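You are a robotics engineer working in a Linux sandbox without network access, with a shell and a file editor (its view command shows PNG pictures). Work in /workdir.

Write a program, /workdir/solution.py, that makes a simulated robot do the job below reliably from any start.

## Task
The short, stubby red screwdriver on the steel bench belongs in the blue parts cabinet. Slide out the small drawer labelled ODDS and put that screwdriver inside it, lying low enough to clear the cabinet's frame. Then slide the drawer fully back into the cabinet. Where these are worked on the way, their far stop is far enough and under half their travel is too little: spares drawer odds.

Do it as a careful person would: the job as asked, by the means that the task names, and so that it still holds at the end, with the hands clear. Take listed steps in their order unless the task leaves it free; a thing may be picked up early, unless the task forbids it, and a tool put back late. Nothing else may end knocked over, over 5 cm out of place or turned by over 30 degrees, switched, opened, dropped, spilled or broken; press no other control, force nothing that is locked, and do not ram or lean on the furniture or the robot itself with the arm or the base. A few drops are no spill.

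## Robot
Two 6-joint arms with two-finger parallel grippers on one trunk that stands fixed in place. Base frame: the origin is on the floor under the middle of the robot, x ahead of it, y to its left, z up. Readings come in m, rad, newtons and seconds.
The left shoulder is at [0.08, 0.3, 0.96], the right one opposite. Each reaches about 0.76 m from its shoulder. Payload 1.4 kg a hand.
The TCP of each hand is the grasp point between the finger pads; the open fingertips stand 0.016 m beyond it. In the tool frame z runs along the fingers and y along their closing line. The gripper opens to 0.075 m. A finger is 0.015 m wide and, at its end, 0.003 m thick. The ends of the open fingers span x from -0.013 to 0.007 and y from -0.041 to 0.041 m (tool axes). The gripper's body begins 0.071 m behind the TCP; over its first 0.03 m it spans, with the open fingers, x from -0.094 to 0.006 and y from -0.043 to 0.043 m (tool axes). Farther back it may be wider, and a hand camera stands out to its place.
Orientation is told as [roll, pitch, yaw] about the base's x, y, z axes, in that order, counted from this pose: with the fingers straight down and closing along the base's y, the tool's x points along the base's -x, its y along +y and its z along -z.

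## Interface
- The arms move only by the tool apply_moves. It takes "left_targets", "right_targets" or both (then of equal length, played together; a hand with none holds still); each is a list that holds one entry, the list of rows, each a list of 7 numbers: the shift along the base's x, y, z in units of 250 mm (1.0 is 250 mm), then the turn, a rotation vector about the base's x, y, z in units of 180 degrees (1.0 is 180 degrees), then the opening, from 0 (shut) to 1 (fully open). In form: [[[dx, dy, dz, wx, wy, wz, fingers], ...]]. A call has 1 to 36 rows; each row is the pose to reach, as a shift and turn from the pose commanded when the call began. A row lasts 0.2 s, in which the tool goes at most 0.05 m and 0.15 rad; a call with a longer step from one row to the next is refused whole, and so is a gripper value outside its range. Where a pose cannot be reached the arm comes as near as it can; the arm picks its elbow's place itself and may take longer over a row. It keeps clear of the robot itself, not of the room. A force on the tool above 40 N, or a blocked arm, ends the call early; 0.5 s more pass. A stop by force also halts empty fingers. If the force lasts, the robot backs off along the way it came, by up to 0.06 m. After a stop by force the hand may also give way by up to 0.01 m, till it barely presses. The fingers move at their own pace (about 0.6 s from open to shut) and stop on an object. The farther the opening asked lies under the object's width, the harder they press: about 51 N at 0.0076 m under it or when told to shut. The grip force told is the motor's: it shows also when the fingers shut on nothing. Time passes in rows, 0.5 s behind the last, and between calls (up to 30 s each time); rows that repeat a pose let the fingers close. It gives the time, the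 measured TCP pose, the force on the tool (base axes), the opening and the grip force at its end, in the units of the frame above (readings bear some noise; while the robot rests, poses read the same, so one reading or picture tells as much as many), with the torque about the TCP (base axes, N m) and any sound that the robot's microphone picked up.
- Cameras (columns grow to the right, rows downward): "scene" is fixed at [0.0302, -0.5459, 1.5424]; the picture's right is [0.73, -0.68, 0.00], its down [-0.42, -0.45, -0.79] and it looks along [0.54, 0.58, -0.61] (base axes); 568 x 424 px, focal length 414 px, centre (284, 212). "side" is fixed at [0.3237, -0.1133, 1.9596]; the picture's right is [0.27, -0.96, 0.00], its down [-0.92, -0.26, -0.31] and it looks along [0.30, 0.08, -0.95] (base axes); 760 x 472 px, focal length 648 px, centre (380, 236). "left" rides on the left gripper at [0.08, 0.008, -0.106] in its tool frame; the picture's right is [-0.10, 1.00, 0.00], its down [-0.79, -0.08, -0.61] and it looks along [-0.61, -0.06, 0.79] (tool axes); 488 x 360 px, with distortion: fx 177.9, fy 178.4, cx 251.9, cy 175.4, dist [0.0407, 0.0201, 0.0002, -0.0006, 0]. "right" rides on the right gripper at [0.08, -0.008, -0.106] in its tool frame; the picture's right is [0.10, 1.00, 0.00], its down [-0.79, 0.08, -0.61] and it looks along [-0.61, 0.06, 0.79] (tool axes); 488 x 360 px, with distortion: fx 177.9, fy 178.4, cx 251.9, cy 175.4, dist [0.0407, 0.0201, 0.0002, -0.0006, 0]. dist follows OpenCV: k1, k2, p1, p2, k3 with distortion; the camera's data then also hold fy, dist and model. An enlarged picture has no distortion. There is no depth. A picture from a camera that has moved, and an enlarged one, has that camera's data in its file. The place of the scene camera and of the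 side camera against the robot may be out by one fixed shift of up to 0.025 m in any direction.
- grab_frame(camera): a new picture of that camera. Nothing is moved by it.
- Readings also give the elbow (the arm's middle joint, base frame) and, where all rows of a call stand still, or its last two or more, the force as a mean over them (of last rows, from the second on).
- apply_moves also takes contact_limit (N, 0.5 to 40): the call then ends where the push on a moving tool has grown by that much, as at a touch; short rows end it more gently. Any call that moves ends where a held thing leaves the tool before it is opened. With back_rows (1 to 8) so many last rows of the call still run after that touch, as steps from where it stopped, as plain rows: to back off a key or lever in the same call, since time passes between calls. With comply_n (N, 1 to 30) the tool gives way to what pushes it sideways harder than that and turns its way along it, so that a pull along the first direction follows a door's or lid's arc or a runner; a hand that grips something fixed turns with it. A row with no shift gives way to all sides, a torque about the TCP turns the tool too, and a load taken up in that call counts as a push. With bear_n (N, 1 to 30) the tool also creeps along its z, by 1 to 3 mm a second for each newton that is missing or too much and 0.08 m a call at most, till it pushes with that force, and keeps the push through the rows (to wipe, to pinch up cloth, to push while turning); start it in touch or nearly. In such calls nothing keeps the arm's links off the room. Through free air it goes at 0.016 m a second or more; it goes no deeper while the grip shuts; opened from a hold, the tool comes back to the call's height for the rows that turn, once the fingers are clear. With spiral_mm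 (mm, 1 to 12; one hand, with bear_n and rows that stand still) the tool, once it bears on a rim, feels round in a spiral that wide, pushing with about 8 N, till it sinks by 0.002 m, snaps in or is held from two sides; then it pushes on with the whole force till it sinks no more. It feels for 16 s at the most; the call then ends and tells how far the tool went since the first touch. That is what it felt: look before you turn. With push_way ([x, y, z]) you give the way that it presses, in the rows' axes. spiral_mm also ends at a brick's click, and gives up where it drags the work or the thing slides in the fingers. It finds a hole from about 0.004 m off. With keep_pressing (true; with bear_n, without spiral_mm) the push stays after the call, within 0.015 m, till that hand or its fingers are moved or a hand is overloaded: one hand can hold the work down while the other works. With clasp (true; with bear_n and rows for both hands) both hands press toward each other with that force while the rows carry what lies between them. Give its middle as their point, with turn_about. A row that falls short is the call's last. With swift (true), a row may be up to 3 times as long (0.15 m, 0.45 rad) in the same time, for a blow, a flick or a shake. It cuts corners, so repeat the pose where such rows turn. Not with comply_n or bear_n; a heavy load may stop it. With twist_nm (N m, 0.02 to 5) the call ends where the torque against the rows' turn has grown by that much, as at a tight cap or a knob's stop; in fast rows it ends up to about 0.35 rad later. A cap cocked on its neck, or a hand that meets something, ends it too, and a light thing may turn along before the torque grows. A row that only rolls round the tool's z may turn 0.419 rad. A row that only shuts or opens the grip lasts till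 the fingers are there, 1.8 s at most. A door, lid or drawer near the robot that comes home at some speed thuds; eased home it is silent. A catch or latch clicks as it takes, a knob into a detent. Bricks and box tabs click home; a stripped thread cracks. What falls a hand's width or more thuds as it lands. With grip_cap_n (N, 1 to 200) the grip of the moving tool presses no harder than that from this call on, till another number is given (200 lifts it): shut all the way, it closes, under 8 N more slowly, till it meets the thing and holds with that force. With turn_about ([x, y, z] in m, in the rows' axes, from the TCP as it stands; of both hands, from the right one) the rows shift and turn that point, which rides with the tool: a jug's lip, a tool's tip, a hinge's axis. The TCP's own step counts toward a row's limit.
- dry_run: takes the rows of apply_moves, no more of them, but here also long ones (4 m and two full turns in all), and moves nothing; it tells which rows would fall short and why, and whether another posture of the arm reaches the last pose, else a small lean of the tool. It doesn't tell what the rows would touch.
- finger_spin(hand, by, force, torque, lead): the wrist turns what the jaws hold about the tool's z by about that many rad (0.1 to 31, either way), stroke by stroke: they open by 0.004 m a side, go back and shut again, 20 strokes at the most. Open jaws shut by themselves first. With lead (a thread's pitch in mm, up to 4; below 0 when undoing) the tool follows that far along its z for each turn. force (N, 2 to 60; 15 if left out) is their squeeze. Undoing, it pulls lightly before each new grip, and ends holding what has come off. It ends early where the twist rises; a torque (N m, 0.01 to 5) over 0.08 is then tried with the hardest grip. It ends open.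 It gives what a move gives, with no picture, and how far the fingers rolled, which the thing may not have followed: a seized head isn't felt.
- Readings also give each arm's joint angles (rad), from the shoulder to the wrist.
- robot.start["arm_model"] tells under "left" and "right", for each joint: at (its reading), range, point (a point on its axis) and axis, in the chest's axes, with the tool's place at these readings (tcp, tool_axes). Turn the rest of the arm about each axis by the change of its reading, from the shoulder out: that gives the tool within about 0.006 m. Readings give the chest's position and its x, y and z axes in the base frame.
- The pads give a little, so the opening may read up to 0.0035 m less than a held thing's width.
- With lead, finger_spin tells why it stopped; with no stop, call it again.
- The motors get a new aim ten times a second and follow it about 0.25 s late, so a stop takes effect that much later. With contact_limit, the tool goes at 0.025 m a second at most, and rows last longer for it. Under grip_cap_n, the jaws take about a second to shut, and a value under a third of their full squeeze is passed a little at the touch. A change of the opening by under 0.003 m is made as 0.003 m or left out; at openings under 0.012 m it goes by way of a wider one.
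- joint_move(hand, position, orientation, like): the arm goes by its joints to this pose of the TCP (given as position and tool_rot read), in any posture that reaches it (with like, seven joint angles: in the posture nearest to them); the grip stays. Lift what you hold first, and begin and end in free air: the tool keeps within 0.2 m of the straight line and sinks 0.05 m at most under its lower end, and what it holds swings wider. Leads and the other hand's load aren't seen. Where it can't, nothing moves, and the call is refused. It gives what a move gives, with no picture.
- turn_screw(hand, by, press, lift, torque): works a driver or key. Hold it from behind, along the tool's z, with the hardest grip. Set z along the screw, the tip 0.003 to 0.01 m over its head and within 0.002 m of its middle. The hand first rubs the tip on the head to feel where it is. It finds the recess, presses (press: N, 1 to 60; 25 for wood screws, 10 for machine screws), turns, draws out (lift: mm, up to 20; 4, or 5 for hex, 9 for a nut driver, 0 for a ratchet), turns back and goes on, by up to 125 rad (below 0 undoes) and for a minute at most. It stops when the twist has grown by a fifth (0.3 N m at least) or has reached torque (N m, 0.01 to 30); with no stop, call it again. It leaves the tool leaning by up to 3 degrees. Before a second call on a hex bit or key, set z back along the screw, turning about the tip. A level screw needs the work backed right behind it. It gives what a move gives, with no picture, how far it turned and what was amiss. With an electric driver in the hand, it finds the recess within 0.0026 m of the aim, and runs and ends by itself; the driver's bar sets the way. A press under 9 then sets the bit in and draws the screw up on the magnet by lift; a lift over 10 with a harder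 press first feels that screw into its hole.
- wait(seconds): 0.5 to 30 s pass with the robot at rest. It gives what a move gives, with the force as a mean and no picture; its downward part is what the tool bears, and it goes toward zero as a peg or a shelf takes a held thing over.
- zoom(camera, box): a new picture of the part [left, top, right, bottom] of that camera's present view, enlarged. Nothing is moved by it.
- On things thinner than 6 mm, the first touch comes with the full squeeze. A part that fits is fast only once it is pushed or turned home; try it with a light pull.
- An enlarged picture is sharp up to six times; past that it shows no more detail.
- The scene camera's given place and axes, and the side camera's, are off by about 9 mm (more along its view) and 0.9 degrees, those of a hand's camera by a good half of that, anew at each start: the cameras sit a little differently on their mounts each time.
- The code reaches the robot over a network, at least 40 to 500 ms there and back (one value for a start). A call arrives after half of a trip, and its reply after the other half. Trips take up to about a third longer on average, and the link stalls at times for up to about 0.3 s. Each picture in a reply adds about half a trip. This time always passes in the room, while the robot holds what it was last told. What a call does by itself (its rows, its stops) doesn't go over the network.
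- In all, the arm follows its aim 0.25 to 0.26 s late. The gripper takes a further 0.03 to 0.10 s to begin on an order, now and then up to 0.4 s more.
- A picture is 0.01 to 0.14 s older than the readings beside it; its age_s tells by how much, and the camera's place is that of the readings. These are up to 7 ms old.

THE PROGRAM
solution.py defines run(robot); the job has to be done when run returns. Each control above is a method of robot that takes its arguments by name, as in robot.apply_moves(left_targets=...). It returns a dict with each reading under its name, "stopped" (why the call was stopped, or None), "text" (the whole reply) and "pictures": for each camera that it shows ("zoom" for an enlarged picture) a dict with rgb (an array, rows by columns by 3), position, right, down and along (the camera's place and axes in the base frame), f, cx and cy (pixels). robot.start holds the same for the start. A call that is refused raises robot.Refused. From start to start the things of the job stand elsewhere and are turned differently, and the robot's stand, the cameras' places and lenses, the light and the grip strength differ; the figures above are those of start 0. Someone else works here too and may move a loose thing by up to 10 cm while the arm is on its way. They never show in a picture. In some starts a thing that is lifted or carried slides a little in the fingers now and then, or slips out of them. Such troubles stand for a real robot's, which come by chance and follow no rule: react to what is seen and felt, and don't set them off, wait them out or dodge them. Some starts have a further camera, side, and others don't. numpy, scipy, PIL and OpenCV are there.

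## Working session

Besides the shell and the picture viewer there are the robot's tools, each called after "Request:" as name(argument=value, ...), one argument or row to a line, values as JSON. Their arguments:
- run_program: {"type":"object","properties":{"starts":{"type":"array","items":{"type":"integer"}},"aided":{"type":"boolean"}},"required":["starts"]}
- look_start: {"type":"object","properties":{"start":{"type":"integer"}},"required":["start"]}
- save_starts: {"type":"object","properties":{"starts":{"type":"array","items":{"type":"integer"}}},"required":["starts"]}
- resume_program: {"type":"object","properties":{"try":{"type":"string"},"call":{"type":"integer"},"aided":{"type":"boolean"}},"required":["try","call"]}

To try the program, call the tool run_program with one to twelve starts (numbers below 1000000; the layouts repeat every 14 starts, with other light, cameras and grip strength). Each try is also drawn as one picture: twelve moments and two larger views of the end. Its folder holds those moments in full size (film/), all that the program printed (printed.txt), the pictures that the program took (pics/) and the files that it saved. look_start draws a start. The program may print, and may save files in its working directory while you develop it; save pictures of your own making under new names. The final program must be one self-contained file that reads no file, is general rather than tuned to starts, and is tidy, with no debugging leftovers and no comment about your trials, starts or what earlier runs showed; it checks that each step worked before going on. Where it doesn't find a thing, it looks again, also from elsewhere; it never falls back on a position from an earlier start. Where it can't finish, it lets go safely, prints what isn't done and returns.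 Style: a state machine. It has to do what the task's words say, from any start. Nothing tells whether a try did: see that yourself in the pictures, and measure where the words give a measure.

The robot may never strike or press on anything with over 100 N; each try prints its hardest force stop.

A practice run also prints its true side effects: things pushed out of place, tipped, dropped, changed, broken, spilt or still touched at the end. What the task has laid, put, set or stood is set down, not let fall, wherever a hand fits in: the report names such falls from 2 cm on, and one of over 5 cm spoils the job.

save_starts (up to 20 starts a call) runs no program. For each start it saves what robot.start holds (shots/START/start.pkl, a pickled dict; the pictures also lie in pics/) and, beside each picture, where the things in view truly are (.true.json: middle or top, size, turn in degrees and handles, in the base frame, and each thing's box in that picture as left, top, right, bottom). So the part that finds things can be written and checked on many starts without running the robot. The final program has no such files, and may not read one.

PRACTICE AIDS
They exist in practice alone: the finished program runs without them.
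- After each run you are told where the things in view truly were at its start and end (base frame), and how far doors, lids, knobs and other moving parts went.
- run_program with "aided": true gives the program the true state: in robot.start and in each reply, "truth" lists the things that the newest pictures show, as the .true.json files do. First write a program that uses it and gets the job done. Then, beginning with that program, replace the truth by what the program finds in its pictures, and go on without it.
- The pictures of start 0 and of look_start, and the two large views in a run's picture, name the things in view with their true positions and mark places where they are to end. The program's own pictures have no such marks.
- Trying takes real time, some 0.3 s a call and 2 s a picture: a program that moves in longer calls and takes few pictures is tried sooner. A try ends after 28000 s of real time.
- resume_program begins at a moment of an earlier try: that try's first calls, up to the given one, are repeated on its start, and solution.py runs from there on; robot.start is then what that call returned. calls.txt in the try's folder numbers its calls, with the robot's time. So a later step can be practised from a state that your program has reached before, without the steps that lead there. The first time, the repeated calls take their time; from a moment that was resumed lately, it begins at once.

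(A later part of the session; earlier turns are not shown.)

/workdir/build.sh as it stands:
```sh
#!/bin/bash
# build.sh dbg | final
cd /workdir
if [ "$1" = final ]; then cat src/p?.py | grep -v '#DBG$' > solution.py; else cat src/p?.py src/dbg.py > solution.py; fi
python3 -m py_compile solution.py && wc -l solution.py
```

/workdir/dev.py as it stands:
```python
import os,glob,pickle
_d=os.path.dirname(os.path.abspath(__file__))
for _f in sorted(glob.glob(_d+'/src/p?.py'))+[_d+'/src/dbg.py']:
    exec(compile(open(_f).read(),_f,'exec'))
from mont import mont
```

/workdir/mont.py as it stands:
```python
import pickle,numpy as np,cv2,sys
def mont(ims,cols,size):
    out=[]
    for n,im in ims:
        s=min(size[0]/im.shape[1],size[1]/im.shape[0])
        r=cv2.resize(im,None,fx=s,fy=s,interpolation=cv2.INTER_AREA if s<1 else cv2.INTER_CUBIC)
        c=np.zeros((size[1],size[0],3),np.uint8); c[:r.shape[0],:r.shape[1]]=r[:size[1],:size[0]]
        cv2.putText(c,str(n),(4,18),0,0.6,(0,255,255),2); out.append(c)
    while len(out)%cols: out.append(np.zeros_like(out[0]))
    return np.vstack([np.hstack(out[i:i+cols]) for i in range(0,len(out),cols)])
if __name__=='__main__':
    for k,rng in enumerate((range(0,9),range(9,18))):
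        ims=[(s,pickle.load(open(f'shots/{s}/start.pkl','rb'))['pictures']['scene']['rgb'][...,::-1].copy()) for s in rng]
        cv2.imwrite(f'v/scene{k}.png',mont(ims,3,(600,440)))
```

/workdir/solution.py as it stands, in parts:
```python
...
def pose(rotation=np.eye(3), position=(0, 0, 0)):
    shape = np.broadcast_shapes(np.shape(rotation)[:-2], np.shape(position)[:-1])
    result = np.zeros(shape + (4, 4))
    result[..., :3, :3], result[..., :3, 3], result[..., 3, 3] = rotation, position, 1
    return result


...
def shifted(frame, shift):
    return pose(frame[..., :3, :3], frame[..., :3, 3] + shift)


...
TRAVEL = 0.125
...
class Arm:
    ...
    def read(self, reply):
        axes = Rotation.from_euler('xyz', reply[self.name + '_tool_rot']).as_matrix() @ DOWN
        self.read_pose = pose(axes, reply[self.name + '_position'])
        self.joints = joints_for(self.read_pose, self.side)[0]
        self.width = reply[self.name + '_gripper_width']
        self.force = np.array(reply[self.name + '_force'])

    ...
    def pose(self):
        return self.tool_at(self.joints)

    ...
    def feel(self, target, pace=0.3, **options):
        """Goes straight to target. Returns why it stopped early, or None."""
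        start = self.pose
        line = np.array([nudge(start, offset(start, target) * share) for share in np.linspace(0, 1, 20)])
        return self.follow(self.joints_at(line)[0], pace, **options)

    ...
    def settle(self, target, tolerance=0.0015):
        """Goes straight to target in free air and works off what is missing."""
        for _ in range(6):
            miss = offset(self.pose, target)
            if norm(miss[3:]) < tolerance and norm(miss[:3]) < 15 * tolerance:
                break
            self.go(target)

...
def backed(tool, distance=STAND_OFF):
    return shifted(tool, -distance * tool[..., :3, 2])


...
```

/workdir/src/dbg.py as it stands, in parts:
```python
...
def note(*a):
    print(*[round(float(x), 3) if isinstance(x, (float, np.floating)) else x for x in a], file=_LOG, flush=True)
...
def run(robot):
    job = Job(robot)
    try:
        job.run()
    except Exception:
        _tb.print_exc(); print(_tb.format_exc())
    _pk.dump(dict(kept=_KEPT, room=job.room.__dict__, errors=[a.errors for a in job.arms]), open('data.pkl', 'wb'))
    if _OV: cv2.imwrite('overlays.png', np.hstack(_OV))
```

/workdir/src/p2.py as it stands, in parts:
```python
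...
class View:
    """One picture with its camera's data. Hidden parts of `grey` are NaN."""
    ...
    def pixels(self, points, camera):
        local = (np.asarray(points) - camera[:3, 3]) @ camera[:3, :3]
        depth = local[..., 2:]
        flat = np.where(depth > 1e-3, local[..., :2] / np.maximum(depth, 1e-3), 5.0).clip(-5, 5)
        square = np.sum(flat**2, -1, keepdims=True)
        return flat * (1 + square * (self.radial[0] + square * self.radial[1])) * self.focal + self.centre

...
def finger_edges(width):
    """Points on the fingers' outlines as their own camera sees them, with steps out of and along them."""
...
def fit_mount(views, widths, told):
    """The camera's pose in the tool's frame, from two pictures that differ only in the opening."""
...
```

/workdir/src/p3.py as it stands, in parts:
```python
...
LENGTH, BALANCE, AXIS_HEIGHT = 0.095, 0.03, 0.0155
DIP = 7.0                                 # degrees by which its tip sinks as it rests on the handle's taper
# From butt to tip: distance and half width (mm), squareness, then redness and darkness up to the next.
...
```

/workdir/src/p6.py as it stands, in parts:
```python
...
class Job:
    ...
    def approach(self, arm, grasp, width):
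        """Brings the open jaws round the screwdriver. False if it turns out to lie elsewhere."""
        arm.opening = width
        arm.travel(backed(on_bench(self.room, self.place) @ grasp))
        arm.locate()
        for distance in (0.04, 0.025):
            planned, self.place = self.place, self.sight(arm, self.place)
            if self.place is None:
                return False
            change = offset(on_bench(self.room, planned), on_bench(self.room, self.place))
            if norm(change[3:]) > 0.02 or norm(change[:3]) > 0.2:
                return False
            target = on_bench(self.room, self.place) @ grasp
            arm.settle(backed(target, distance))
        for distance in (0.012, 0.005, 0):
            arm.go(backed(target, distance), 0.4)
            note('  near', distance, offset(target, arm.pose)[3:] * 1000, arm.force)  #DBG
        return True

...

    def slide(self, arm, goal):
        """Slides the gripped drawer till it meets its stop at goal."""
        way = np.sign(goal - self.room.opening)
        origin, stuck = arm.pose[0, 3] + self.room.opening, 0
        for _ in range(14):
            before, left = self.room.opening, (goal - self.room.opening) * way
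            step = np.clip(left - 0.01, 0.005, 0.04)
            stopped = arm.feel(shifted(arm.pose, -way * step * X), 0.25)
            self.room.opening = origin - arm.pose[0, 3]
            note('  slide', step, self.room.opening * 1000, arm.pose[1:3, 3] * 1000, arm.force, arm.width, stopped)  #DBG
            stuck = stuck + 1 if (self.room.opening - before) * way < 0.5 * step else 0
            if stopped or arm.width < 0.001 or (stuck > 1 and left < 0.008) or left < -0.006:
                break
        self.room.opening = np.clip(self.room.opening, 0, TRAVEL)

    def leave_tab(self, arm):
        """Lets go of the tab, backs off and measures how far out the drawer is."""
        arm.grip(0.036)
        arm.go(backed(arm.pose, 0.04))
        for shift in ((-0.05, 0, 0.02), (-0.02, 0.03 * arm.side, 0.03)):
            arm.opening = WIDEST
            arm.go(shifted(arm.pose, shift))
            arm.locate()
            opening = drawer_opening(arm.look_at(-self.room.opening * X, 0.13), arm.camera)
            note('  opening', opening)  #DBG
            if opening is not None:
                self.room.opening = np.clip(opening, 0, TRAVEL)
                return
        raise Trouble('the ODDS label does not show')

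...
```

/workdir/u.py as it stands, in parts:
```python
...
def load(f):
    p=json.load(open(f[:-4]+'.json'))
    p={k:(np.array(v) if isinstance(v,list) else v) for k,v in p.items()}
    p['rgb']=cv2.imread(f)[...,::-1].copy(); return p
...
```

Request:
run_program(
  starts=[7],
)

```text
start 7: the program ran to its end; ended at 116 s after 72 calls; force stops 0; side effects: stubby screwdriver is still touched; picture: runs/005_start7/film.png
truly, at the start (base frame, m): spares drawer odds middle [0.823, 0.018, 0.984], slid to 0.0 (shut 0.0, open 0.125); stubby screwdriver middle [0.522, 0.203, 0.896], turned 13.0 degrees; cross screwdriver middle [0.45, -0.286, 0.895], turned 20.0 degrees; tool drawer middle [0.488, 0.3, 0.758], slid to 0.0 (shut 0.0, open 0.384); parts drawer middle [0.488, -0.24, 0.758], slid to 0.0 (shut 0.0, open 0.384); rinse nozzle middle [0.5, -0.02, 0.89], turned 132.0 degrees; squeegee middle [0.71, -0.396, 0.892], turned -70.0 degrees
truly, at the end (base frame, m): spares drawer odds middle [0.698, 0.018, 0.984], slid to 0.125 (shut 0.0, open 0.125); stubby screwdriver middle [0.437, 0.19, 0.896], turned 9.0 degrees; spares drawer odds top [0.695, 0.018, 0.966], turned -90.0 degrees; tool drawer middle [0.488, 0.3, 0.758], slid to 0.0 (shut 0.0, open 0.384); rinse nozzle middle [0.5, -0.02, 0.89], turned 132.0 degrees; cross screwdriver middle [0.45, -0.286, 0.895], turned 20.0 degrees; cork middle [0.779, 0.227, 0.902], turned -90.0 degrees; spares drawer corks middle [0.823, 0.228, 0.909], slid to 0.0 (shut 0.0, open 0.125); spares drawer shims middle [0.823, 0.123, 0.909], slid to 0.0 (shut 0.0, open 0.125); spares drawer rivets middle [0.823, 0.228, 0.984], slid to 0.0 (shut 0.0, open 0.125); spares drawer wire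 middle [0.823, 0.123, 0.984], slid to 0.0 (shut 0.0, open 0.125); parts drawer middle [0.488, -0.24, 0.758], slid to 0.0 (shut 0.0, open 0.384); spares drawer bulbs middle [0.823, 0.333, 0.909], slid to 0.0 (shut 0.0, open 0.125); spares drawer bolts middle [0.823, 0.333, 0.984], slid to 0.0 (shut 0.0, open 0.125); spares drawer ties middle [0.823, 0.228, 1.059], slid to 0.0 (shut 0.0, open 0.125); spares drawer tape middle [0.823, 0.123, 1.059], slid to 0.0 (shut 0.0, open 0.125)
truly, parts that move: spares drawer odds slides from 0 (shut) to 125 (open) mm: 0 at the start, 0 to 125 on the way, 125 at the end; tool drawer slides from 0 (shut) to 384 (open) mm: 0 at the start, 0 to 0 on the way, 0 at the end; parts drawer slides from 0 (shut) to 384 (open) mm: 0 at the start, 0 to 0 on the way, 0 at the end; spares drawer lamps slides from 0 (shut) to 125 (open) mm: 0 at the start, 0 to 0 on the way, 0 at the end; spares drawer tape slides from 0 (shut) to 125 (open) mm: 0 at the start, 0 to 0 on the way, 0 at the end; spares drawer springs slides from 0 (shut) to 125 (open) mm: 0 at the start, 0 to 0 on the way, 0 at the end; spares drawer o-rings slides from 0 (shut) to 125 (open) mm: 0 at the start, 0 to 0 on the way, 0 at the end; spares drawer ties slides from 0 (shut) to 125 (open) mm: 0 at the start, 0 to 0 on the way, 0 at the end
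Traceback (most recent call last):
  File "solution.py", line 1412, in run
    job.run()
    ~~~~~~~^^
  File "solution.py", line 1078, in run
    state = state()
  File "solution.py", line 1184, in take_shaft
    if not 0.25 * SHAFT_WIDTH < arm.width < 1.6 * SHAFT_WIDTH:
                  ^^^^^^^^^^^
NameError: name 'SHAFT_WIDTH' is not defined
Traceback (most recent call last):
  File "solution.py", line 1412, in run
    job.run()
    ~~~~~~~^^
  File "solution.py", line 1078, in run
    state = state()
  File "solution.py", line 1184, in take_shaft
    if not 0.25 * SHAFT_WIDTH < arm.width < 1.6 * SHAFT_WIDTH:
                  ^^^^^^^^^^^
NameError: name 'SHAFT_WIDTH' is not defined
```

```bash
cd /workdir && cat runs/005_start7/log.txt | grep -v pic; ls runs/005_start7
```

```text
== survey
      . l 2.0 [-0.6  0.4 -4.3] [-0.9 -0.1 -1. ] 75.0 
      . l 3.8 [ 0.7 -0.3  0. ] [ 0.5 -0.5 -2.6] 75.0 
      . r 5.9 [-0.3 -1.7 -3.1] [-2.   0.4 -1.6] 75.0 
      . r 7.8 [-0.   1.2 -0.1] [ 0.1 -0.3 -1. ] 75.0 
      . l 11.3 [-1.4  2.4  5.4] [1.3 0.3 2.2] 75.0 
      . l 13.1 [-0.2 -0.4  0. ] [-0.2  2.1  0.3] 62.1 
      . l 15.3 [0.1 0.2 0. ] [0.  0.4 1.5] 19.6 
mount [ 0.1 -0.1 -0.3] [-0.2 -0.7  2.6] 0.692 0.959
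  learn left [-3.7  2.8  0.1] [ 0.6  1.  -4.9] [3. 3. 3.]
  fit 222 0.973 [-0.2 -0.1 -0.1] [ 2.3  0.8 -1.5]
  learn left [-0.2 -0.1 -0.1] [ 2.2  0.8 -1.2] [0.3 0.7 0.8]
  read 0.137 9 25
  fit 190 0.995 [-0.1  0.2 -0.4] [-0.1  3.1  1.1]
  learn left [-0.1  0.2 -0.4] [-0.2  2.2  0.8] [0.3 0.9 1.2]
  read 0.902 2 16
      . l 21.3 [ 1.  -2.2 -0.6] [-4.   1.4 -4.1] 19.6 
  fit 109 1.0 [ 0.3 -0.4 -0.2] [-0.6  1.2  1.2]
  learn left [ 0.3 -0.4 -0.2] [-0.2  0.9  2. ] [0.8 1.5 1. ]
  spot 0.761 [-245.3  182.8 -107.5] 11.676
      . l 26.8 [ 1.5  1.5 -1. ] [ 3.4 -0.3  2.3] 19.6 
      . r 30.2 [ 0.7 -0.6  5. ] [-0.7 -1.  -1. ] 75.0 
      . r 31.9 [ 0.6  0.1 -0.3] [-2.4 -0.7 -3.3] 62.1 
      . r 34.1 [0.  0.1 0.1] [-1.8 -2.  -2.9] 19.9 
mount [ 0.5 -0.4 -0.4] [ 2.7 -0.   0.5] 0.817 1.384
  learn right [-0.4  2.7  0. ] [ 0.6  0.1 -6.4] [3. 3. 3.]
  fit 368 0.978 [ 0.   0.2 -0.1] [0.5 0.2 2.2]
  learn right [ 0.   0.2 -0.1] [0.5 0.  1.8] [0.2 0.1 0.2]
  read 0.925 22 25
      . r 39.4 [-0.6  1.  -0.4] [-1.9 -1.  -2.3] 19.9 
  fit 249 0.992 [ 0.2 -0.2  0.2] [-0.   1.2  0.6]
  learn right [ 0.2 -0.2  0.2] [0.1 1.7 1. ] [0.4 0.3 0.5]
  spot 0.709 [-243.3  178.3 -107.5] 13.601
      . r 45.0 [ 1.1 -0.8 -1.7] [2.6 0.3 1.1] 19.9 
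== choose
  direct cost 0.05
== open_drawer
      . l 51.4 [-1.7  0.2  1.7] [-3.5  3.   2.2] 35.5 
  fit 75 0.96 [ 0.5  0.4 -0.1] [ 3.7  0.6 -4.6]
  learn left [ 0.5  0.4 -0.1] [ 3.9  0.4 -4.7] [0.3 0.3 0.3]
      . l 53.5 [-2.5 -3.3  6.8] [-5.8  2.3  1.2] 35.5 
      . l 54.7 [-0.  -0.1 -0.3] [-5.8  2.6  0.9] 35.5 
      . l 56.1 [ 1.1  2.5 -0.1] [-6.3  2.6  1.4] 35.5 
      . l 57.6 [1.5 1.  0.1] [-5.8  3.7  1.4] 35.5 
      . l 59.0 [-2.  -2.  -1.8] [ 0.5 -0.8 -0.2] 35.5 
      . l 60.3 [-0.1  0.4 -0.7] [-5.5  2.3  2.2] 35.5 
      . l 62.0 [0.4 0.2 1. ] [-8.5  3.8  0.9] 5.8 
  tab 0.006 [0.3 0.6 0.3] [-8.5  3.8  0.9]
      . l 64.2 [ 5.3 -1.8  0.2] [ 9.1 -4.3 -0.6] 5.8 
  slide 0.04 34.703 [ -1.1 -24. ] [ 9.1 -4.3 -0.6] 0.006 None
      . l 66.6 [ 0.9 -1.  -0.8] [ 6.2 -4.7  0. ] 5.8 
  slide 0.04 73.76 [ -2.1 -24.7] [ 6.2 -4.7  0. ] 0.006 None
      . l 69.0 [-0.6  0.3 -0.8] [ 8.3 -4.7 -0.7] 5.8 
  slide 0.04 114.336 [ -1.8 -25.6] [ 8.3 -4.7 -0.7] 0.006 None
      . l 70.2 [-0.6 -0.1  0.3] [ 6.6 -3.7 -0.6] 5.8 
  slide 0.005 119.932 [ -1.9 -25.3] [ 6.6 -3.7 -0.6] 0.006 None
      . l 71.5 [-0.4 -0.1  0. ] [ 6.7 -4.2 -0.2] 5.8 
  slide 0.005 125.329 [ -1.9 -25.3] [ 6.7 -4.2 -0.2] 0.006 None
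      . l 72.7 [ 3.6 -0.4  0.2] [14.  -7.7 -0.1] 5.8 
  slide 0.005 126.722 [ -2.2 -25. ] [14.  -7.7 -0.1] 0.006 None
      . l 74.1 [ 4.5 -0.3  0.5] [ 23.7 -11.4  -0.4] 5.8 
  slide 0.005 127.219 [ -2.5 -24.5] [ 23.7 -11.4  -0.4] 0.006 None
      . l 75.8 [ -8.8   2.2 -12.9] [ 4.8 -1.4 -1.8] 35.7 
      . l 77.4 [ 0.5 -0.1 -0.2] [ 2.7 -1.  -1.4] 35.7 
      . l 79.3 [0.1 0.3 1.9] [ 5.4 -2.8 -3.7] 74.6 
  fit 231 0.987 [-0.  -0.3 -0.2] [-0.2  0.9  1.3]
  learn left [-0.  -0.3 -0.2] [0.  0.5 1.8] [0.3 0.2 0.4]
  opening 0.125
== choose
  direct cost 0.05
== take_shaft
      . l 88.0 [-3.  -1.4 10.1] [-1.6  0.5  0.2] 43.7 
  fit 43 1.0 [-0.1 -0.3  0.5] [-0.7 -2.9  0.9]
  learn left [-0.1 -0.3  0.5] [-0.7 -2.   1.4] [0.5 0.8 2.2]
  sight 0.154 [-275.6  194.  -107.5] 11.224 8.0
  spot 0.903 [-329.4  171.5 -107.5] 8.934
== choose
  direct cost 0.05
== take_shaft
      . l 94.2 [ 1.7  2.  -6.3] [ 3.6 -1.4  1.1] 43.7 
  fit 28 1.0 [0.1 0.  0.4] [ 0.3  0.6 -0.3]
  learn left [0.1 0.  0.4] [ 0.1  1.6 -0.4] [1.1 0.9 6.7]
  sight 0.721 [-332.5  170.7 -107.5] 8.509 7.362
      . l 98.2 [-0.3 -0.7  7.4] [-0.2 -1.   1.9] 43.7 
      . l 99.5 [-0.7 -0.6 -2.3] [-0.3  0.   1.1] 43.7 
      . l 100.7 [-0.6 -0.3 -2.4] [-1.9  1.1  0.2] 43.7 
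      . l 102.0 [ 0.1  0.5 -2.4] [-1.3 -0.3 -0.8] 43.7 
      . l 103.2 [-1.4  0.8 -2.5] [ 1.7 -1.  -1.1] 43.7 
      . l 104.5 [-1.4  0.3 -2.1] [-1.1  0.5 -2.4] 43.7 
  sight 0.656 [-332.5  170.9 -107.5] 9.188 6.489
      . l 107.9 [ 0.4 -1.8  8.5] [-2.1  0.3  0.9] 43.7 
      . l 109.3 [2.  0.2 3.1] [1.  0.2 1.7] 43.7 
      . l 110.5 [ 1.  -0.4 -1. ] [-0.9  0.1  0.8] 43.7 
      . l 112.0 [-0.2  0.6 -0.5] [-3.   0.1  0.7] 43.7 
  near 0.012 [-7.  -0.5  9.4] [-3.   0.1  0.7]
      . l 113.3 [ 1.4  0.  -0.9] [ 0.2 -0.7  2. ] 43.7 
  near 0.005 [-1.4 -0.4  3.2] [ 0.2 -0.7  2. ]
      . l 114.5 [-0.1  0.1  1.9] [ 0.3 -0.7  1.8] 43.7 
  near 0 [-0.1  0.1  1.9] [ 0.3 -0.7  1.8]
      . l 116.2 [-0.4 -0.2 -1.9] [-3.2  0.9  1.3] 4.9 
calls.txt
data.pkl
film
film.png
log.txt
pics
printed.txt
solution.py
```

View /workdir/runs/005_start7/film.png

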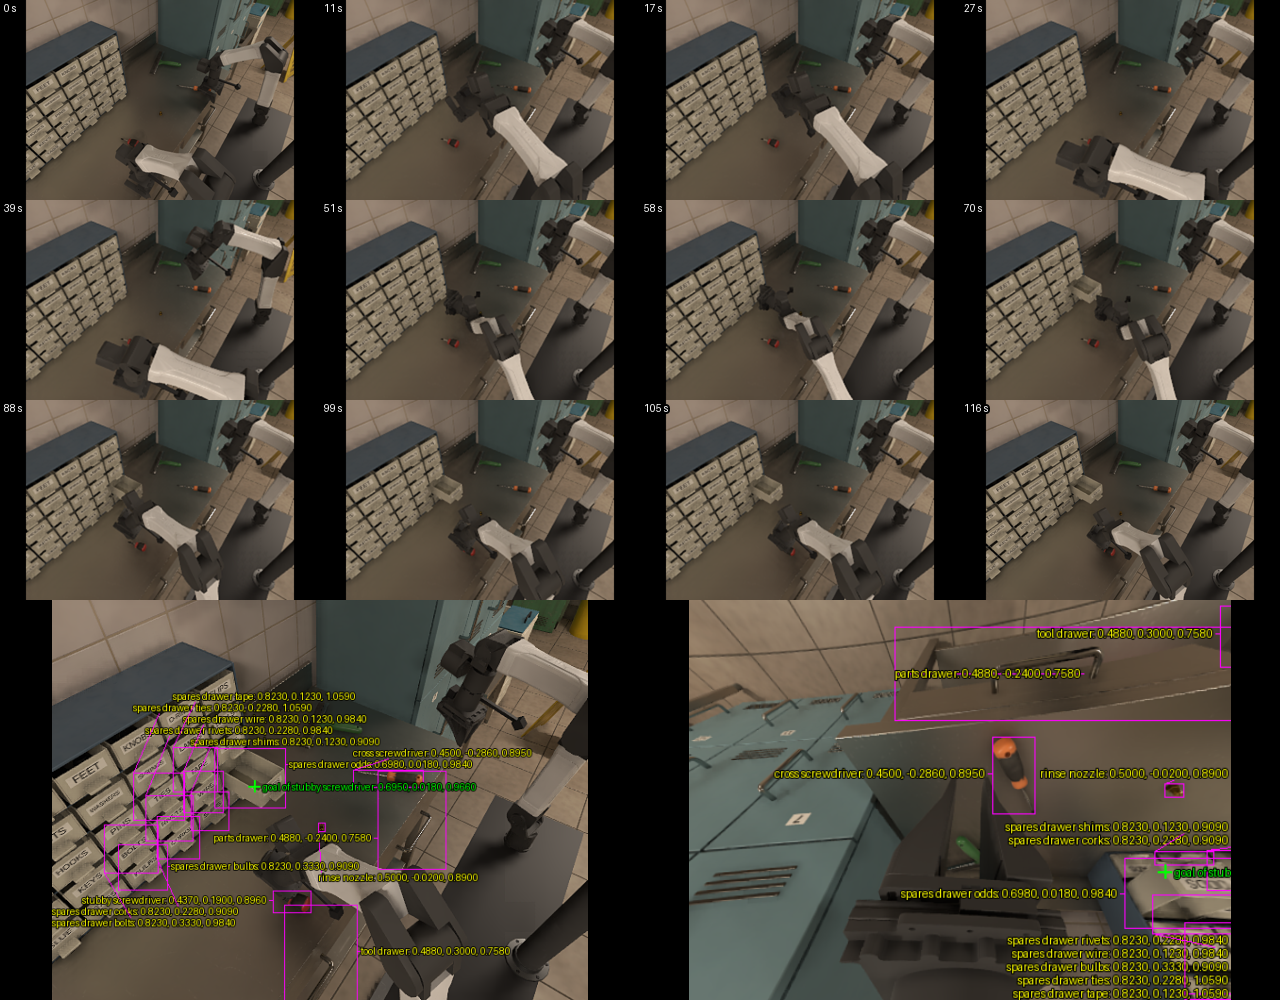

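```bash
cd /workdir && python3 - <<'E'
s=open('src/p3.py').read()
s=s.replace("DIP = 7.0 ","HANDLE_WIDTH, SHAFT_WIDTH = 0.033, 0.005\nDIP = 7.0 ")
open('src/p3.py','w').write(s)
s=open('src/p6.py').read()
a=s.index('    def slide('); b=s.index('    def leave_tab')
s=s[:a]+'''    def slide(self, arm, goal):
        """Slides the gripped drawer till it meets its stop at goal, then takes the strain off."""
        way = np.sign(goal - self.room.opening)
        origin, strain = arm.pose[0, 3] + self.room.opening, 0
        for _ in range(14):
            before, left = self.room.opening, (goal - self.room.opening) * way
            step = np.clip(left - 0.008, 0.005, 0.04)
            stopped = arm.feel(shifted(arm.pose, -way * step * X), 0.25)
            self.room.opening = origin - arm.pose[0, 3]
            note('  slide', step, self.room.opening * 1000, arm.pose[1:3, 3] * 1000, arm.force, arm.width, stopped)  #DBG
            gained = (self.room.opening - before) * way
            strain = strain + step - gained if gained < 0.5 * step and not stopped else 0
            if stopped or arm.width < 0.001 or (strain > 0.003 and left < 0.004) or left < -0.006:
                break
        arm.feel(shifted(arm.pose, way * strain * X))
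        self.room.opening = np.clip(self.room.opening, 0, TRAVEL)

'''+s[b:]
s=s.replace("arm.settle(backed(target, distance))\n        for distance in (0.012","arm.settle(backed(target, distance), 0.004)\n        for distance in (0.012")
open('src/p6.py','w').write(s)
s=open('src/dbg.py').read()
s=s.replace("_tb.print_exc(); print(_tb.format_exc())","print(_tb.format_exc()[-600:])")
open('src/dbg.py','w').write(s)
E
./build.sh dbg; python3 -m pyflakes solution.py 2>&1 | head
```

```text
1419 solution.py
python3.13: No module named pyflakes
```

Request:
run_program(
  starts=[7,3],
)

```text
start 7: the program ran to its end; ended at 183 s after 106 calls; force stops 1, the hardest at 40 N; side effects: none; picture: runs/006_start7/film.png
truly, at the start (base frame, m): spares drawer odds middle [0.823, 0.018, 0.984], slid to 0.0 (shut 0.0, open 0.125); stubby screwdriver middle [0.522, 0.203, 0.896], turned 13.0 degrees; cross screwdriver middle [0.45, -0.286, 0.895], turned 20.0 degrees; tool drawer middle [0.488, 0.3, 0.758], slid to 0.0 (shut 0.0, open 0.384); parts drawer middle [0.488, -0.24, 0.758], slid to 0.0 (shut 0.0, open 0.384); rinse nozzle middle [0.5, -0.02, 0.89], turned 132.0 degrees; squeegee middle [0.71, -0.396, 0.892], turned -70.0 degrees
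truly, at the end (base frame, m): spares drawer odds middle [0.822, 0.018, 0.984], slid to 0.0006 (shut 0.0, open 0.125); stubby screwdriver middle [0.839, -0.004, 0.983], turned -18.0 degrees; cross screwdriver middle [0.45, -0.286, 0.895], turned 20.0 degrees; tool drawer middle [0.488, 0.3, 0.758], slid to 0.0 (shut 0.0, open 0.384); parts drawer middle [0.488, -0.24, 0.758], slid to 0.0 (shut 0.0, open 0.384); rinse nozzle middle [0.5, -0.02, 0.89], turned 132.0 degrees
truly, parts that move: spares drawer odds slides from 0 (shut) to 125 (open) mm: 0 at the start, 0 to 125 on the way, 0.6 at the end; tool drawer slides from 0 (shut) to 384 (open) mm: 0 at the start, 0 to 0 on the way, 0 at the end; parts drawer slides from 0 (shut) to 384 (open) mm: 0 at the start, 0 to 0 on the way, 0 at the end; spares drawer lamps slides from 0 (shut) to 125 (open) mm: 0 at the start, 0 to 0 on the way, 0 at the end; spares drawer tape slides from 0 (shut) to 125 (open) mm: 0 at the start, 0 to 0 on the way, 0 at the end; spares drawer springs slides from 0 (shut) to 125 (open) mm: 0 at the start, 0 to 0 on the way, 0 at the end; spares drawer o-rings slides from 0 (shut) to 125 (open) mm: 0 at the start, 0 to 0 on the way, 0 at the end; spares drawer ties slides from 0 (shut) to 125 (open) mm: 0 at the start, 0 to 0 on the way, 0 at the end
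Done: the screwdriver lies in the ODDS drawer, and the drawer is shut.

start 3: the program ran to its end; ended at 189 s after 125 calls; force stops 1, the hardest at 40 N; side effects: none; picture: runs/006_start3/film.png
truly, at the start (base frame, m): spares drawer odds middle [0.873, -0.133, 0.984], slid to 0.0 (shut 0.0, open 0.125); stubby screwdriver middle [0.631, -0.073, 0.896], turned 37.0 degrees; spares drawer odds top [0.87, -0.132, 0.966], turned -90.0 degrees; cross screwdriver middle [0.5, -0.301, 0.895], turned 20.0 degrees; rinse nozzle middle [0.55, -0.17, 0.89], turned 132.0 degrees; parts drawer middle [0.538, -0.39, 0.758], slid to 0.0 (shut 0.0, open 0.384); tool drawer middle [0.538, 0.15, 0.758], slid to 0.0 (shut 0.0, open 0.384)
truly, at the end (base frame, m): spares drawer odds middle [0.872, -0.133, 0.984], slid to 0.0007 (shut 0.0, open 0.125); stubby screwdriver middle [0.904, -0.145, 0.98], turned 18.0 degrees; spares drawer odds top [0.869, -0.132, 0.966], turned -90.0 degrees; cross screwdriver middle [0.5, -0.301, 0.895], turned 20.0 degrees; rinse nozzle middle [0.55, -0.17, 0.89], turned 132.0 degrees; parts drawer middle [0.538, -0.39, 0.758], slid to 0.0 (shut 0.0, open 0.384); tool drawer middle [0.538, 0.15, 0.758], slid to 0.0 (shut 0.0, open 0.384)
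truly, parts that move: spares drawer odds slides from 0 (shut) to 125 (open) mm: 0 at the start, 0 to 125 on the way, 0.7 at the end; parts drawer slides from 0 (shut) to 384 (open) mm: 0 at the start, 0 to 0 on the way, 0 at the end; tool drawer slides from 0 (shut) to 384 (open) mm: 0 at the start, 0 to 0 on the way, 0 at the end; spares drawer washers slides from 0 (shut) to 125 (open) mm: 0 at the start, 0 to 0 on the way, 0 at the end; spares drawer pins slides from 0 (shut) to 125 (open) mm: 0 at the start, 0 to 0 on the way, 0 at the end; spares drawer springs slides from 0 (shut) to 125 (open) mm: 0 at the start, 0 to 0 on the way, 0 at the end; spares drawer seals slides from 0 (shut) to 125 (open) mm: 0 at the start, 0 to 0 on the way, 0 at the end; spares drawer clips slides from 0 (shut) to 125 (open) mm: 0 at the start, 0 to 0 on the way, 0 at the end
Done: the screwdriver lies in the ODDS drawer, and the drawer is shut.
```

```bash
cd /workdir && cp -r src src_v1; cat > lg.sh <<'E'
#!/bin/bash
# lg.sh run [from-pattern]: log without pics/fit lines
awk -v p="${2:-== choose}" 'index($0,p){f=1} f' /workdir/runs/$1/log.txt | grep -v -e ' pic ' -e '  fit '
E
chmod +x lg.sh; ./lg.sh 006_start3 | cut -c1-150
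```

```text
== choose
  direct cost inf
== turn_screwdriver
  turn cost 1.992
  turn right 0.0 45.0 0.0 [-0.3  0.1 -0.1] 26.399
      . r 41.7 [-4.  -1.7  0.9] [-5.1 -2.1  0.1] 63.6 
  learn right [-0.4  0.3 -0.5] [-0.4 -7.7 -1.5] [1.2 0.7 1.2]
  sight 0.285 [ -92.8   48.8 -107.5] -153.274 8.0
  spot 0.651 [-138.9   11.3 -107.5] 41.963
== choose
  direct cost inf
== turn_screwdriver
  turn cost 3.967
  turn right -9.851 45.864 0.0 [-0.3  0.1 -0.1] 27.738
      . r 46.5 [-0.2  4.6  1.6] [-4.5 -0.1 -1.1] 63.6 
  learn right [0.  0.3 0.4] [-1.   3.5  0.9] [1.  0.5 0.7]
  sight 0.626 [-137.4    9.5 -107.5] 38.574 8.0
      . r 49.8 [ 0.3 -4.9 -1.4] [-6.1 -1.2 -0.5] 63.6 
      . r 50.9 [ 0.1  0.  -0.2] [-7.3 -1.7 -1.1] 63.6 
  sight 0.55 [-138.    13.  -107.5] 41.03 8.0
      . r 53.5 [ 1.1 -0.2  1.5] [-6.9 -0.9 -0.9] 63.6 
      . r 54.8 [-0.2  0.2  0.7] [-5.1 -1.7  0.5] 63.6 
  near 0.012 [-7.6 -4.2  9.1] [-5.1 -1.7  0.5]
      . r 55.8 [-1.3  0.2 -1.2] [-2.6 -1.7 -0.1] 63.6 
  near 0.005 [-4.4 -1.6  2.3] [-2.6 -1.7 -0.1]
      . r 56.9 [0.2 0.2 0.9] [-7.7 -3.  -0.7] 63.6 
  near 0 [0.2 0.2 1. ] [-7.7 -3.  -0.7]
      . r 58.3 [2.1 0.8 0.5] [3.3 0.3 1.7] 36.6 
      . r 60.4 [-3.2 -1.  -9.2] [-7.4 -1.2 -1.9] 36.6 
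      . r 63.6 [ 0.2 -0.5 -5.1] [ 0.7  1.  -1.2] 36.6 
  learn right [-0.   0.1  0.1] [-0.9 -2.9  0.9] [0.9 1.4 2.3]
      . r 65.6 [ 1.   1.6 10.7] [ 0.9 -0.2  0.4] 36.3 
  down 0.02 [ 0.8  1.6 30.9] [ 0.9 -0.2  0.4]
      . r 67.3 [-0.4  0.1  1.4] [0.7 1.1 0.7] 36.3 
  down 0.008 [-0.4  0.1  9.4] [0.7 1.1 0.7]
      . r 68.5 [-0.5 -0.1 -0.3] [-1.1  0.2  1. ] 36.3 
  down 0 [-0.5 -0.1 -0.3] [-1.1  0.2  1. ]
      . r 70.0 [0.8 0.9 0.6] [-3.1 -0.5  1.1] 60.3 
      . r 72.0 [ 4.4  2.1 -3.1] [3.8 1.5 0.7] 60.3 
  sight 0.64 [-323.6   58.9 -107.5] 30.575 8.0
== choose
  direct cost 0.05
== open_drawer
      . r 79.7 [-4.4  2.1  2.8] [-5.5 -0.7  2.1] 36.3 
  learn right [ 0.1 -0.3  0.5] [-1.9  4.  -0.9] [0.3 0.6 0.4]
      . r 81.5 [ 0.4 -1.1  5.6] [-11.4  -2.2   2.1] 36.3 
      . r 82.5 [ 0.4 -1.2 -1.3] [-6.  -0.9  0.6] 36.3 
      . r 83.8 [-0.3 -0.2  2.9] [-7.4 -1.2  0.5] 36.3 
      . r 84.8 [ 0.3  0.1 -1.1] [-7.2 -1.8  1.9] 36.3 
      . r 85.9 [-0.1  0.8  0. ] [-2.9  0.   0.4] 36.3 
      . r 87.3 [0.7 0.4 0.4] [-4.1 -0.2  2.3] 5.7 
  tab 0.006 [0.6 1.2 0.4] [-4.1 -0.2  2.3]
      . r 89.4 [ 3.7 -0.5 -0.3] [9.9 3.2 0.3] 5.7 
  slide 0.04 36.37 [  0.8 -24.3] [9.9 3.2 0.3] 0.006 None
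      . r 91.4 [ 1.2 -0.2 -0.3] [11.3  3.5 -0.1] 5.7 
  slide 0.04 75.158 [  0.6 -24.6] [11.3  3.5 -0.1] 0.006 None
      . r 93.5 [ 0.8  0.4 -0.8] [8.3 2.6 0.2] 5.7 
  slide 0.04 114.31 [  1.  -25.4] [8.3 2.6 0.2] 0.006 None
      . r 94.5 [ 0.1 -0.2 -0.1] [6.  2.3 0.1] 5.7 
  slide 0.005 119.225 [  0.8 -25.4] [6.  2.3 0.1] 0.006 None
      . r 95.6 [-0.3  0.2  0.1] [ 6.7  3.2 -0.3] 5.7 
  slide 0.005 124.544 [  1.1 -25.3] [ 6.7  3.2 -0.3] 0.006 None
      . r 96.7 [2.9 0.6 0.3] [15.4  4.4 -0.5] 5.7 
  slide 0.005 126.656 [  1.8 -25. ] [15.4  4.4 -0.5] 0.006 None
      . r 97.7 [3.9 0.5 0.3] [26.5  7.5  0.1] 5.7 
  slide 0.005 127.765 [  2.3 -24.7] [26.5  7.5  0.1] 0.006 None
      . r 98.8 [-5.9 -1.3 -0.6] [15.2  3.7  0.1] 5.7 
      . r 100.2 [-2.5 -0.9 -6.6] [ 4.2  1.1 -0.8] 35.7 
      . r 101.7 [-1.3 -2.4 -8. ] [ 4.1  1.5 -1.6] 35.7 
      . r 103.3 [-0.4  1.5  4.4] [ 4.   0.4 -2.1] 74.7 
  learn right [-0.1 -0.3 -0.2] [ 1.2 -1.2  0.7] [0.4 1.1 0.7]
  opening 0.124
== choose
  direct cost 0.05
== take_shaft
      . r 110.8 [-0.7 -0.5  9.3] [-1.1 -0.1  0.2] 43.8 
  learn right [ 0.   0.5 -0.5] [ 1.9 -1.4  0.8] [1.8 2.  2.8]
  sight 0.689 [-320.    60.5 -107.5] 31.521 7.34
      . r 113.7 [-3.9 -3.3 -5.9] [-6.7 -4.1 -3. ] 43.8 
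      . r 114.8 [ 1.6  1.2 -0.3] [-1.4 -1.8 -0.8] 43.8 
  sight 0.658 [-320.5   61.3 -107.5] 31.909 6.894
      . r 117.2 [-0.4 -1.7  2.2] [-4.2 -3.7 -0.7] 43.8 
      . r 118.4 [-0.2  0.4  0.2] [-3.9 -3.1 -0.8] 43.8 
  near 0.012 [-6.1 -3.2 10.1] [-3.9 -3.1 -0.8]
      . r 119.5 [-0.1  0.3 -0.4] [-5.8 -3.7 -1.5] 43.8 
  near 0.005 [-2.5 -1.2  3.7] [-5.8 -3.7 -1.5]
      . r 120.5 [-0.6  0.8  0.4] [-5.1 -2.5 -0.4] 43.8 
  near 0 [-0.6  0.8  0.4] [-5.1 -2.5 -0.4]
      . r 122.4 [2.2 1.  0.8] [-2.7 -1.  -0.3] 5.1 
      . r 124.4 [ -0.6  -0.1 -14.1] [-0.9 -1.  -2.5] 5.1 
  load 0.7 [-0.7  0.9  1.2] [0.  1.2 1.5]
== put_in
  placing 0.012 0.006 0.014 [14.  0.  0.] 15.0 87.5 [-57.7   7.7  29.1]
      . r 131.8 [-1.1  3.8 10.5] [-1.2 -0.2  0.1] 5.1 
  learn right [-0.2  0.7  0.6] [-3.1  3.6 -2.6] [0.2 0.2 0.2]
  load 0.554 [-0.2 -0.1  0.9] [-0.  -0.8 -0.3]
  placing 0.012 0.006 0.014 [14.  0.  0.] 15.0 87.5 [-58.5   7.4  28.8]
      . r 134.3 [ 0.1  1.7 -2. ] [3.7 0.5 1.9] 5.1 
      . r 135.3 [ 1.4 -0.5 -4.4] [-1.  -0.7 -1.4] 5.1 
      . r 136.4 [ 1.1 -0.5 -6.5] [2.3 0.7 0. ] 5.1 
      . r 137.5 [ 1.4 -1.2 -6.8] [-2.2 -0.2 -2.4] 5.1 
      . r 138.5 [ 0.8 -1.7 -3.7] [8.4 2.5 0.8] 5.1 
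      . r 139.6 [0.1 0.5 0.5] [ 1.9  0.3 -2.3] 5.1 
      . r 141.2 [-0.7  1.1  2.4] [16.   3.3  2.4] 5.1 
  down 0.065 [-0.7  1.1 67.4] [16.   3.3  2.4]
      . r 142.9 [-0.7 -0.7  0.2] [ 4.3  0.5 -0.5] 5.1 
  down 0.045 [-0.7 -0.7 45.2] [ 4.3  0.5 -0.5]
      . r 144.6 [-1.6  0.9  8.7] [-1.  -0.5 -0.6] 5.1 
  down 0.025 [-1.6  0.9 33.7] [-1.  -0.5 -0.6]
      . r 146.2 [-1.3 -0.3 13.4] [-7.5 -1.3  0.1] 5.1 
  down 0.01 [-1.5 -0.4 23.4] [-7.5 -1.3  0.1]
      . r 147.9 [-0.3 -1.4 -0.1] [-2.6 -0.4  0.3] 5.1 
  down 0 [-0.2 -1.4 -0.1] [-2.6 -0.4  0.3]
      . r 149.3 [0.7 0.3 2.4] [-1.5 -0.5  1.2] 17.1 
      . r 151.4 [  3.1   0.3 -16.8] [-1.5 -0.3 -2.7] 17.1 
== check_drawer
  view 1.845 57.688
      . r 156.8 [0.3 1.4 9.7] [ 1.5  0.4 -0.1] 75.0 
  learn right [ 0.2 -1.  -0.3] [1.  2.1 2.6] [0.8 1.6 0.9]
  in drawer [(np.float64(0.42), array([-34. , -15.5, -21.5]), np.float64(26.0)), (np.float64(0.42), array([-34.4, -15.3, -21.5]), np.float64(27.0))]
== shut_drawer
      . r 162.2 [-0.6 -1.9 10.1] [-0.4 -0.2  1.8] 36.0 
  learn right [-0.2 -0.2 -0.3] [ 0.6 -2.4 -0.1] [0.4 1.1 0.6]
      . r 163.8 [-3.5  2.8 -2. ] [-5.3 -1.2  3.3] 36.0 
      . r 164.8 [ 0.4 -1.4 -0. ] [-4.7 -0.7  0.7] 36.0 
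      . r 166.1 [1.  0.4 1.2] [-5.2  0.1  1. ] 36.0 
      . r 167.2 [-0.7 -0.1  0.1] [-4.8 -1.8  1.9] 36.0 
      . r 168.8 [ 0.   0.1 -0.2] [-4.7 -0.8  1.3] 5.7 
  tab 0.006 [-0.7  0.  -0.1] [-4.7 -0.8  1.3]
      . r 170.9 [-1.7 -0.2  0.2] [-8.3 -1.6  1.7] 5.7 
  slide 0.04 86.221 [ -0.2 -24.5] [-8.3 -1.6  1.7] 0.006 None
      . r 172.9 [0.2 0.1 0.6] [-8.4 -2.5  1.4] 5.7 
  slide 0.04 46.043 [ -0.1 -23.9] [-8.4 -2.5  1.4] 0.006 None
      . r 175.0 [2.2 0.1 0.5] [-11.5  -2.4   1. ] 5.7 
  slide 0.038 5.833 [  0.1 -23.5] [-11.5  -2.4   1. ] 0.006 None
      . r 176.0 [-0.4 -0.2  0.1] [-10.6  -1.5   1.2] 5.7 
  slide 0.005 1.214 [ -0.1 -23.4] [-10.6  -1.5   1.2] 0.006 None
      . r 177.0 [-3.3  0.8  0.5] [-2.  -1.1  0.8] 5.7 stopped in row 2 (right hand): the force on the tool passed its limit at 40 N (the readings are 
  slide 0.005 -0.49 [  0.7 -22.9] [-2.  -1.1  0.8] 0.006 stopped in row 2 (right hand): the force on the tool passed its limit at 40 N (the readings a
      . r 178.1 [ 0.1  0.  -0.2] [-5.2 -0.9  1. ] 5.7 
      . r 179.7 [0. 0. 0.] [-2.7 -0.5  0.1] 35.7 
      . r 181.2 [  1.6  -3.4 -11.9] [ 7.4  1.8 -2.8] 35.7 
      . r 182.8 [0.9 1.4 1. ] [ 5.1  1.4 -2.1] 74.7 
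  learn right [-0.   0.2 -0.2] [ 0.9 -0.  -1.4] [0.4 1.  0.6]
  opening 0.001
      . r 189.3 [-1.4  1.5  8. ] [ 1.7  0.5 -0.9] 74.7 
```

View /workdir/runs/006_start3/overlays.png

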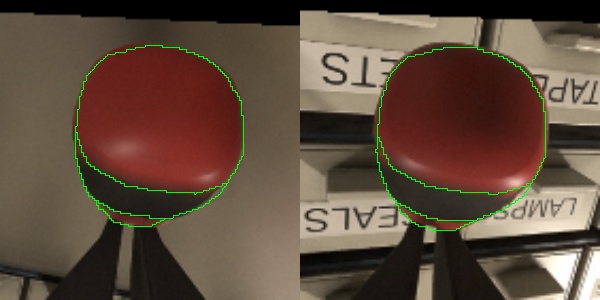

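```bash
cd /workdir && cat >> dev.py <<'E'
def kept(run):
    d=pickle.load(open(f'{_d}/runs/{run}/data.pkl','rb'))
    for k in d['kept']:
        v=View.__new__(View); v.__dict__.update(k['view']); v.rgb=v.rgb.astype(np.float32); v.grey=cv2.cvtColor(v.rgb,cv2.COLOR_RGB2GRAY); k['view']=v
    return d
def bgr(v): return np.nan_to_num(v.rgb)[...,::-1].astype(np.uint8).copy()
E
cat > t14.py <<'E'
from dev import *
import sys
ims=[]
for run in sys.argv[1:]:
    K=kept(run)['kept']
    for h in('left','right'):
        L=[k for k in K if k['hand']==h]; m=fit_mount([k['view'] for k in L[:2]],[k['width'] for k in L[:2]],L[0]['mount'])
        for k in L[:2]:
            im=bgr(k['view'])
            for u in k['view'].pixels(finger_edges(k['width'])[0],L[-1]['mount']): cv2.circle(im,tuple(np.int32(u.round())),1,(0,255,0),-1)
            ims.append((run,im[80:330]))
cv2.imwrite('v/a.png',mont(ims,4,(488,250)))
E
python3 t14.py 006_start7 006_start3
```

```text
mount [ 0.1 -0.2 -0.3] [-0.2 -0.7  2.6] 0.702 0.96
mount [ 0.6 -0.4 -0.5] [2.7 0.  0.6] 0.798 1.389
mount [ 0.  -0.5  0. ] [-5.4  0.4  3.5] 0.692 0.914
mount [ 0.2 -0.3  0.1] [-7.5 -0.1  6.4] 0.808 1.221
```

View /workdir/v/a.png

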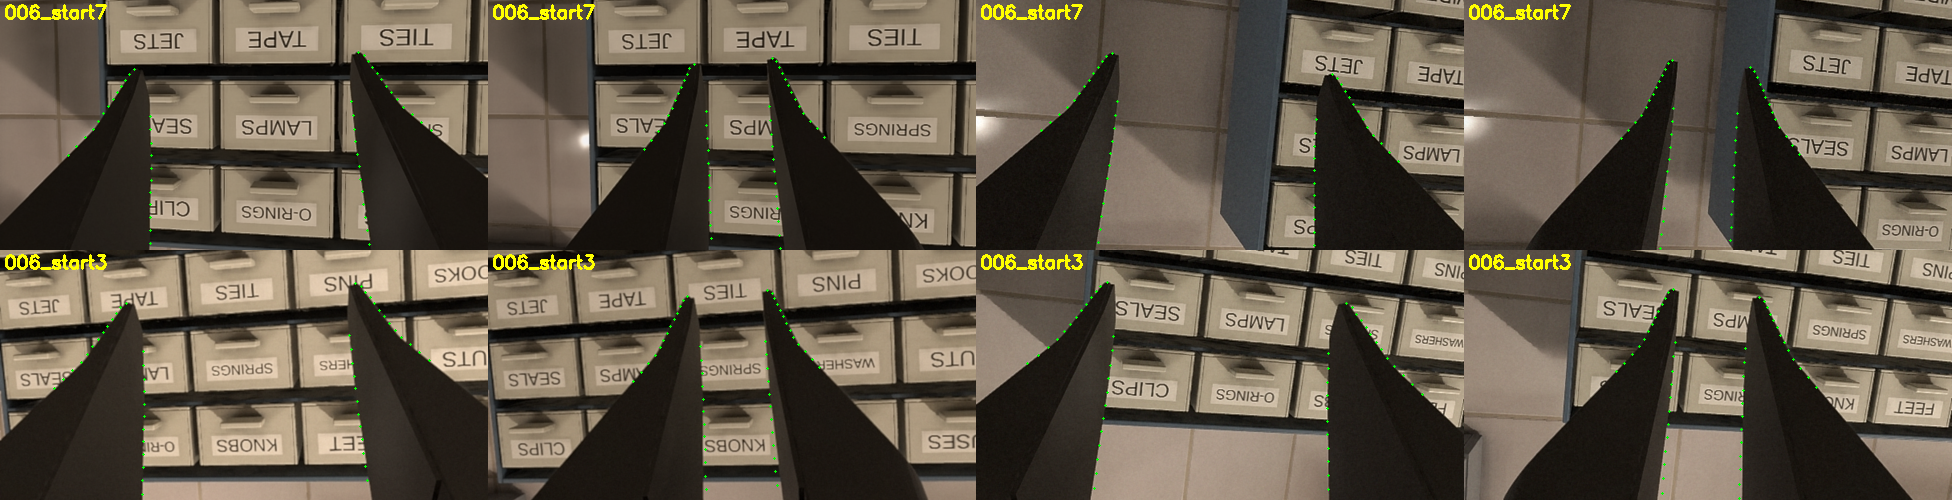

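```bash
cd /workdir && ./lg.sh 006_start7 "== put_in" | grep -v '      \.' | cut -c1-130 | head -16; cat > t15.py <<'E'
from dev import *
import sys,re
ims=[]
for run in sys.argv[2:]:
    K=kept(run)['kept']; L=open(f'runs/{run}/log.txt').read()
    part=L[L.index('== '+sys.argv[1]):]; part=part[:part.find('==',3)]
    for i in re.findall(r'pic (\d+)',part): ims.append((f'{run[4:]} {i}',bgr(K[int(i)]['view'])))
cv2.imwrite('v/a.png',mont(ims,4,(488,360)))
E
python3 t15.py check_drawer 006_start7 006_start3
```

```text
== put_in
  placing 0.014 0.009 0.024 [7. 0. 6.] -30.0 82.5 [-65.   -7.6  28.1]
  learn left [0.2 0.5 0.4] [ 4.3  1.2 -7.3] [1.4 0.9 1.2]
  load 0.504 [ 1.3 -0.5  4. ] [ 0.   0.5 -0.6]
  placing 0.011 0.008 0.026 [10.  0.  3.] -30.0 82.5 [-65.2  -5.4  27.1]
  down 0.065 [ 0.7 -0.8 66.6] [ 6.5 -3.1  1.5]
  down 0.045 [-0.5 -0.4 42.5] [ 7.8 -3.7 -0.3]
  down 0.025 [-0.4  1.  27.8] [ 9.7 -4.   1.5]
  down 0.01 [-1.9 -0.1 13.8] [ 1.6 -0.3 -0.9]
  down 0 [-0.6 -0.1 15.3] [-1.5  1.3  0.4]
== check_drawer
  view 1.845 57.688
  learn left [ 0.1 -0.6  0. ] [-0.1 -3.3  3. ] [0.3 0.3 0.4]
  in drawer [(np.float64(0.58), array([-48.7, -15.9, -21.5]), np.float64(-19.0)), (np.float64(0.58), array([-48.9, -15.7, -21.5]),
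== shut_drawer
  learn left [ 0.  -0.1 -0.2] [0.7 1.3 0.5] [0.4 0.3 0.5]
```

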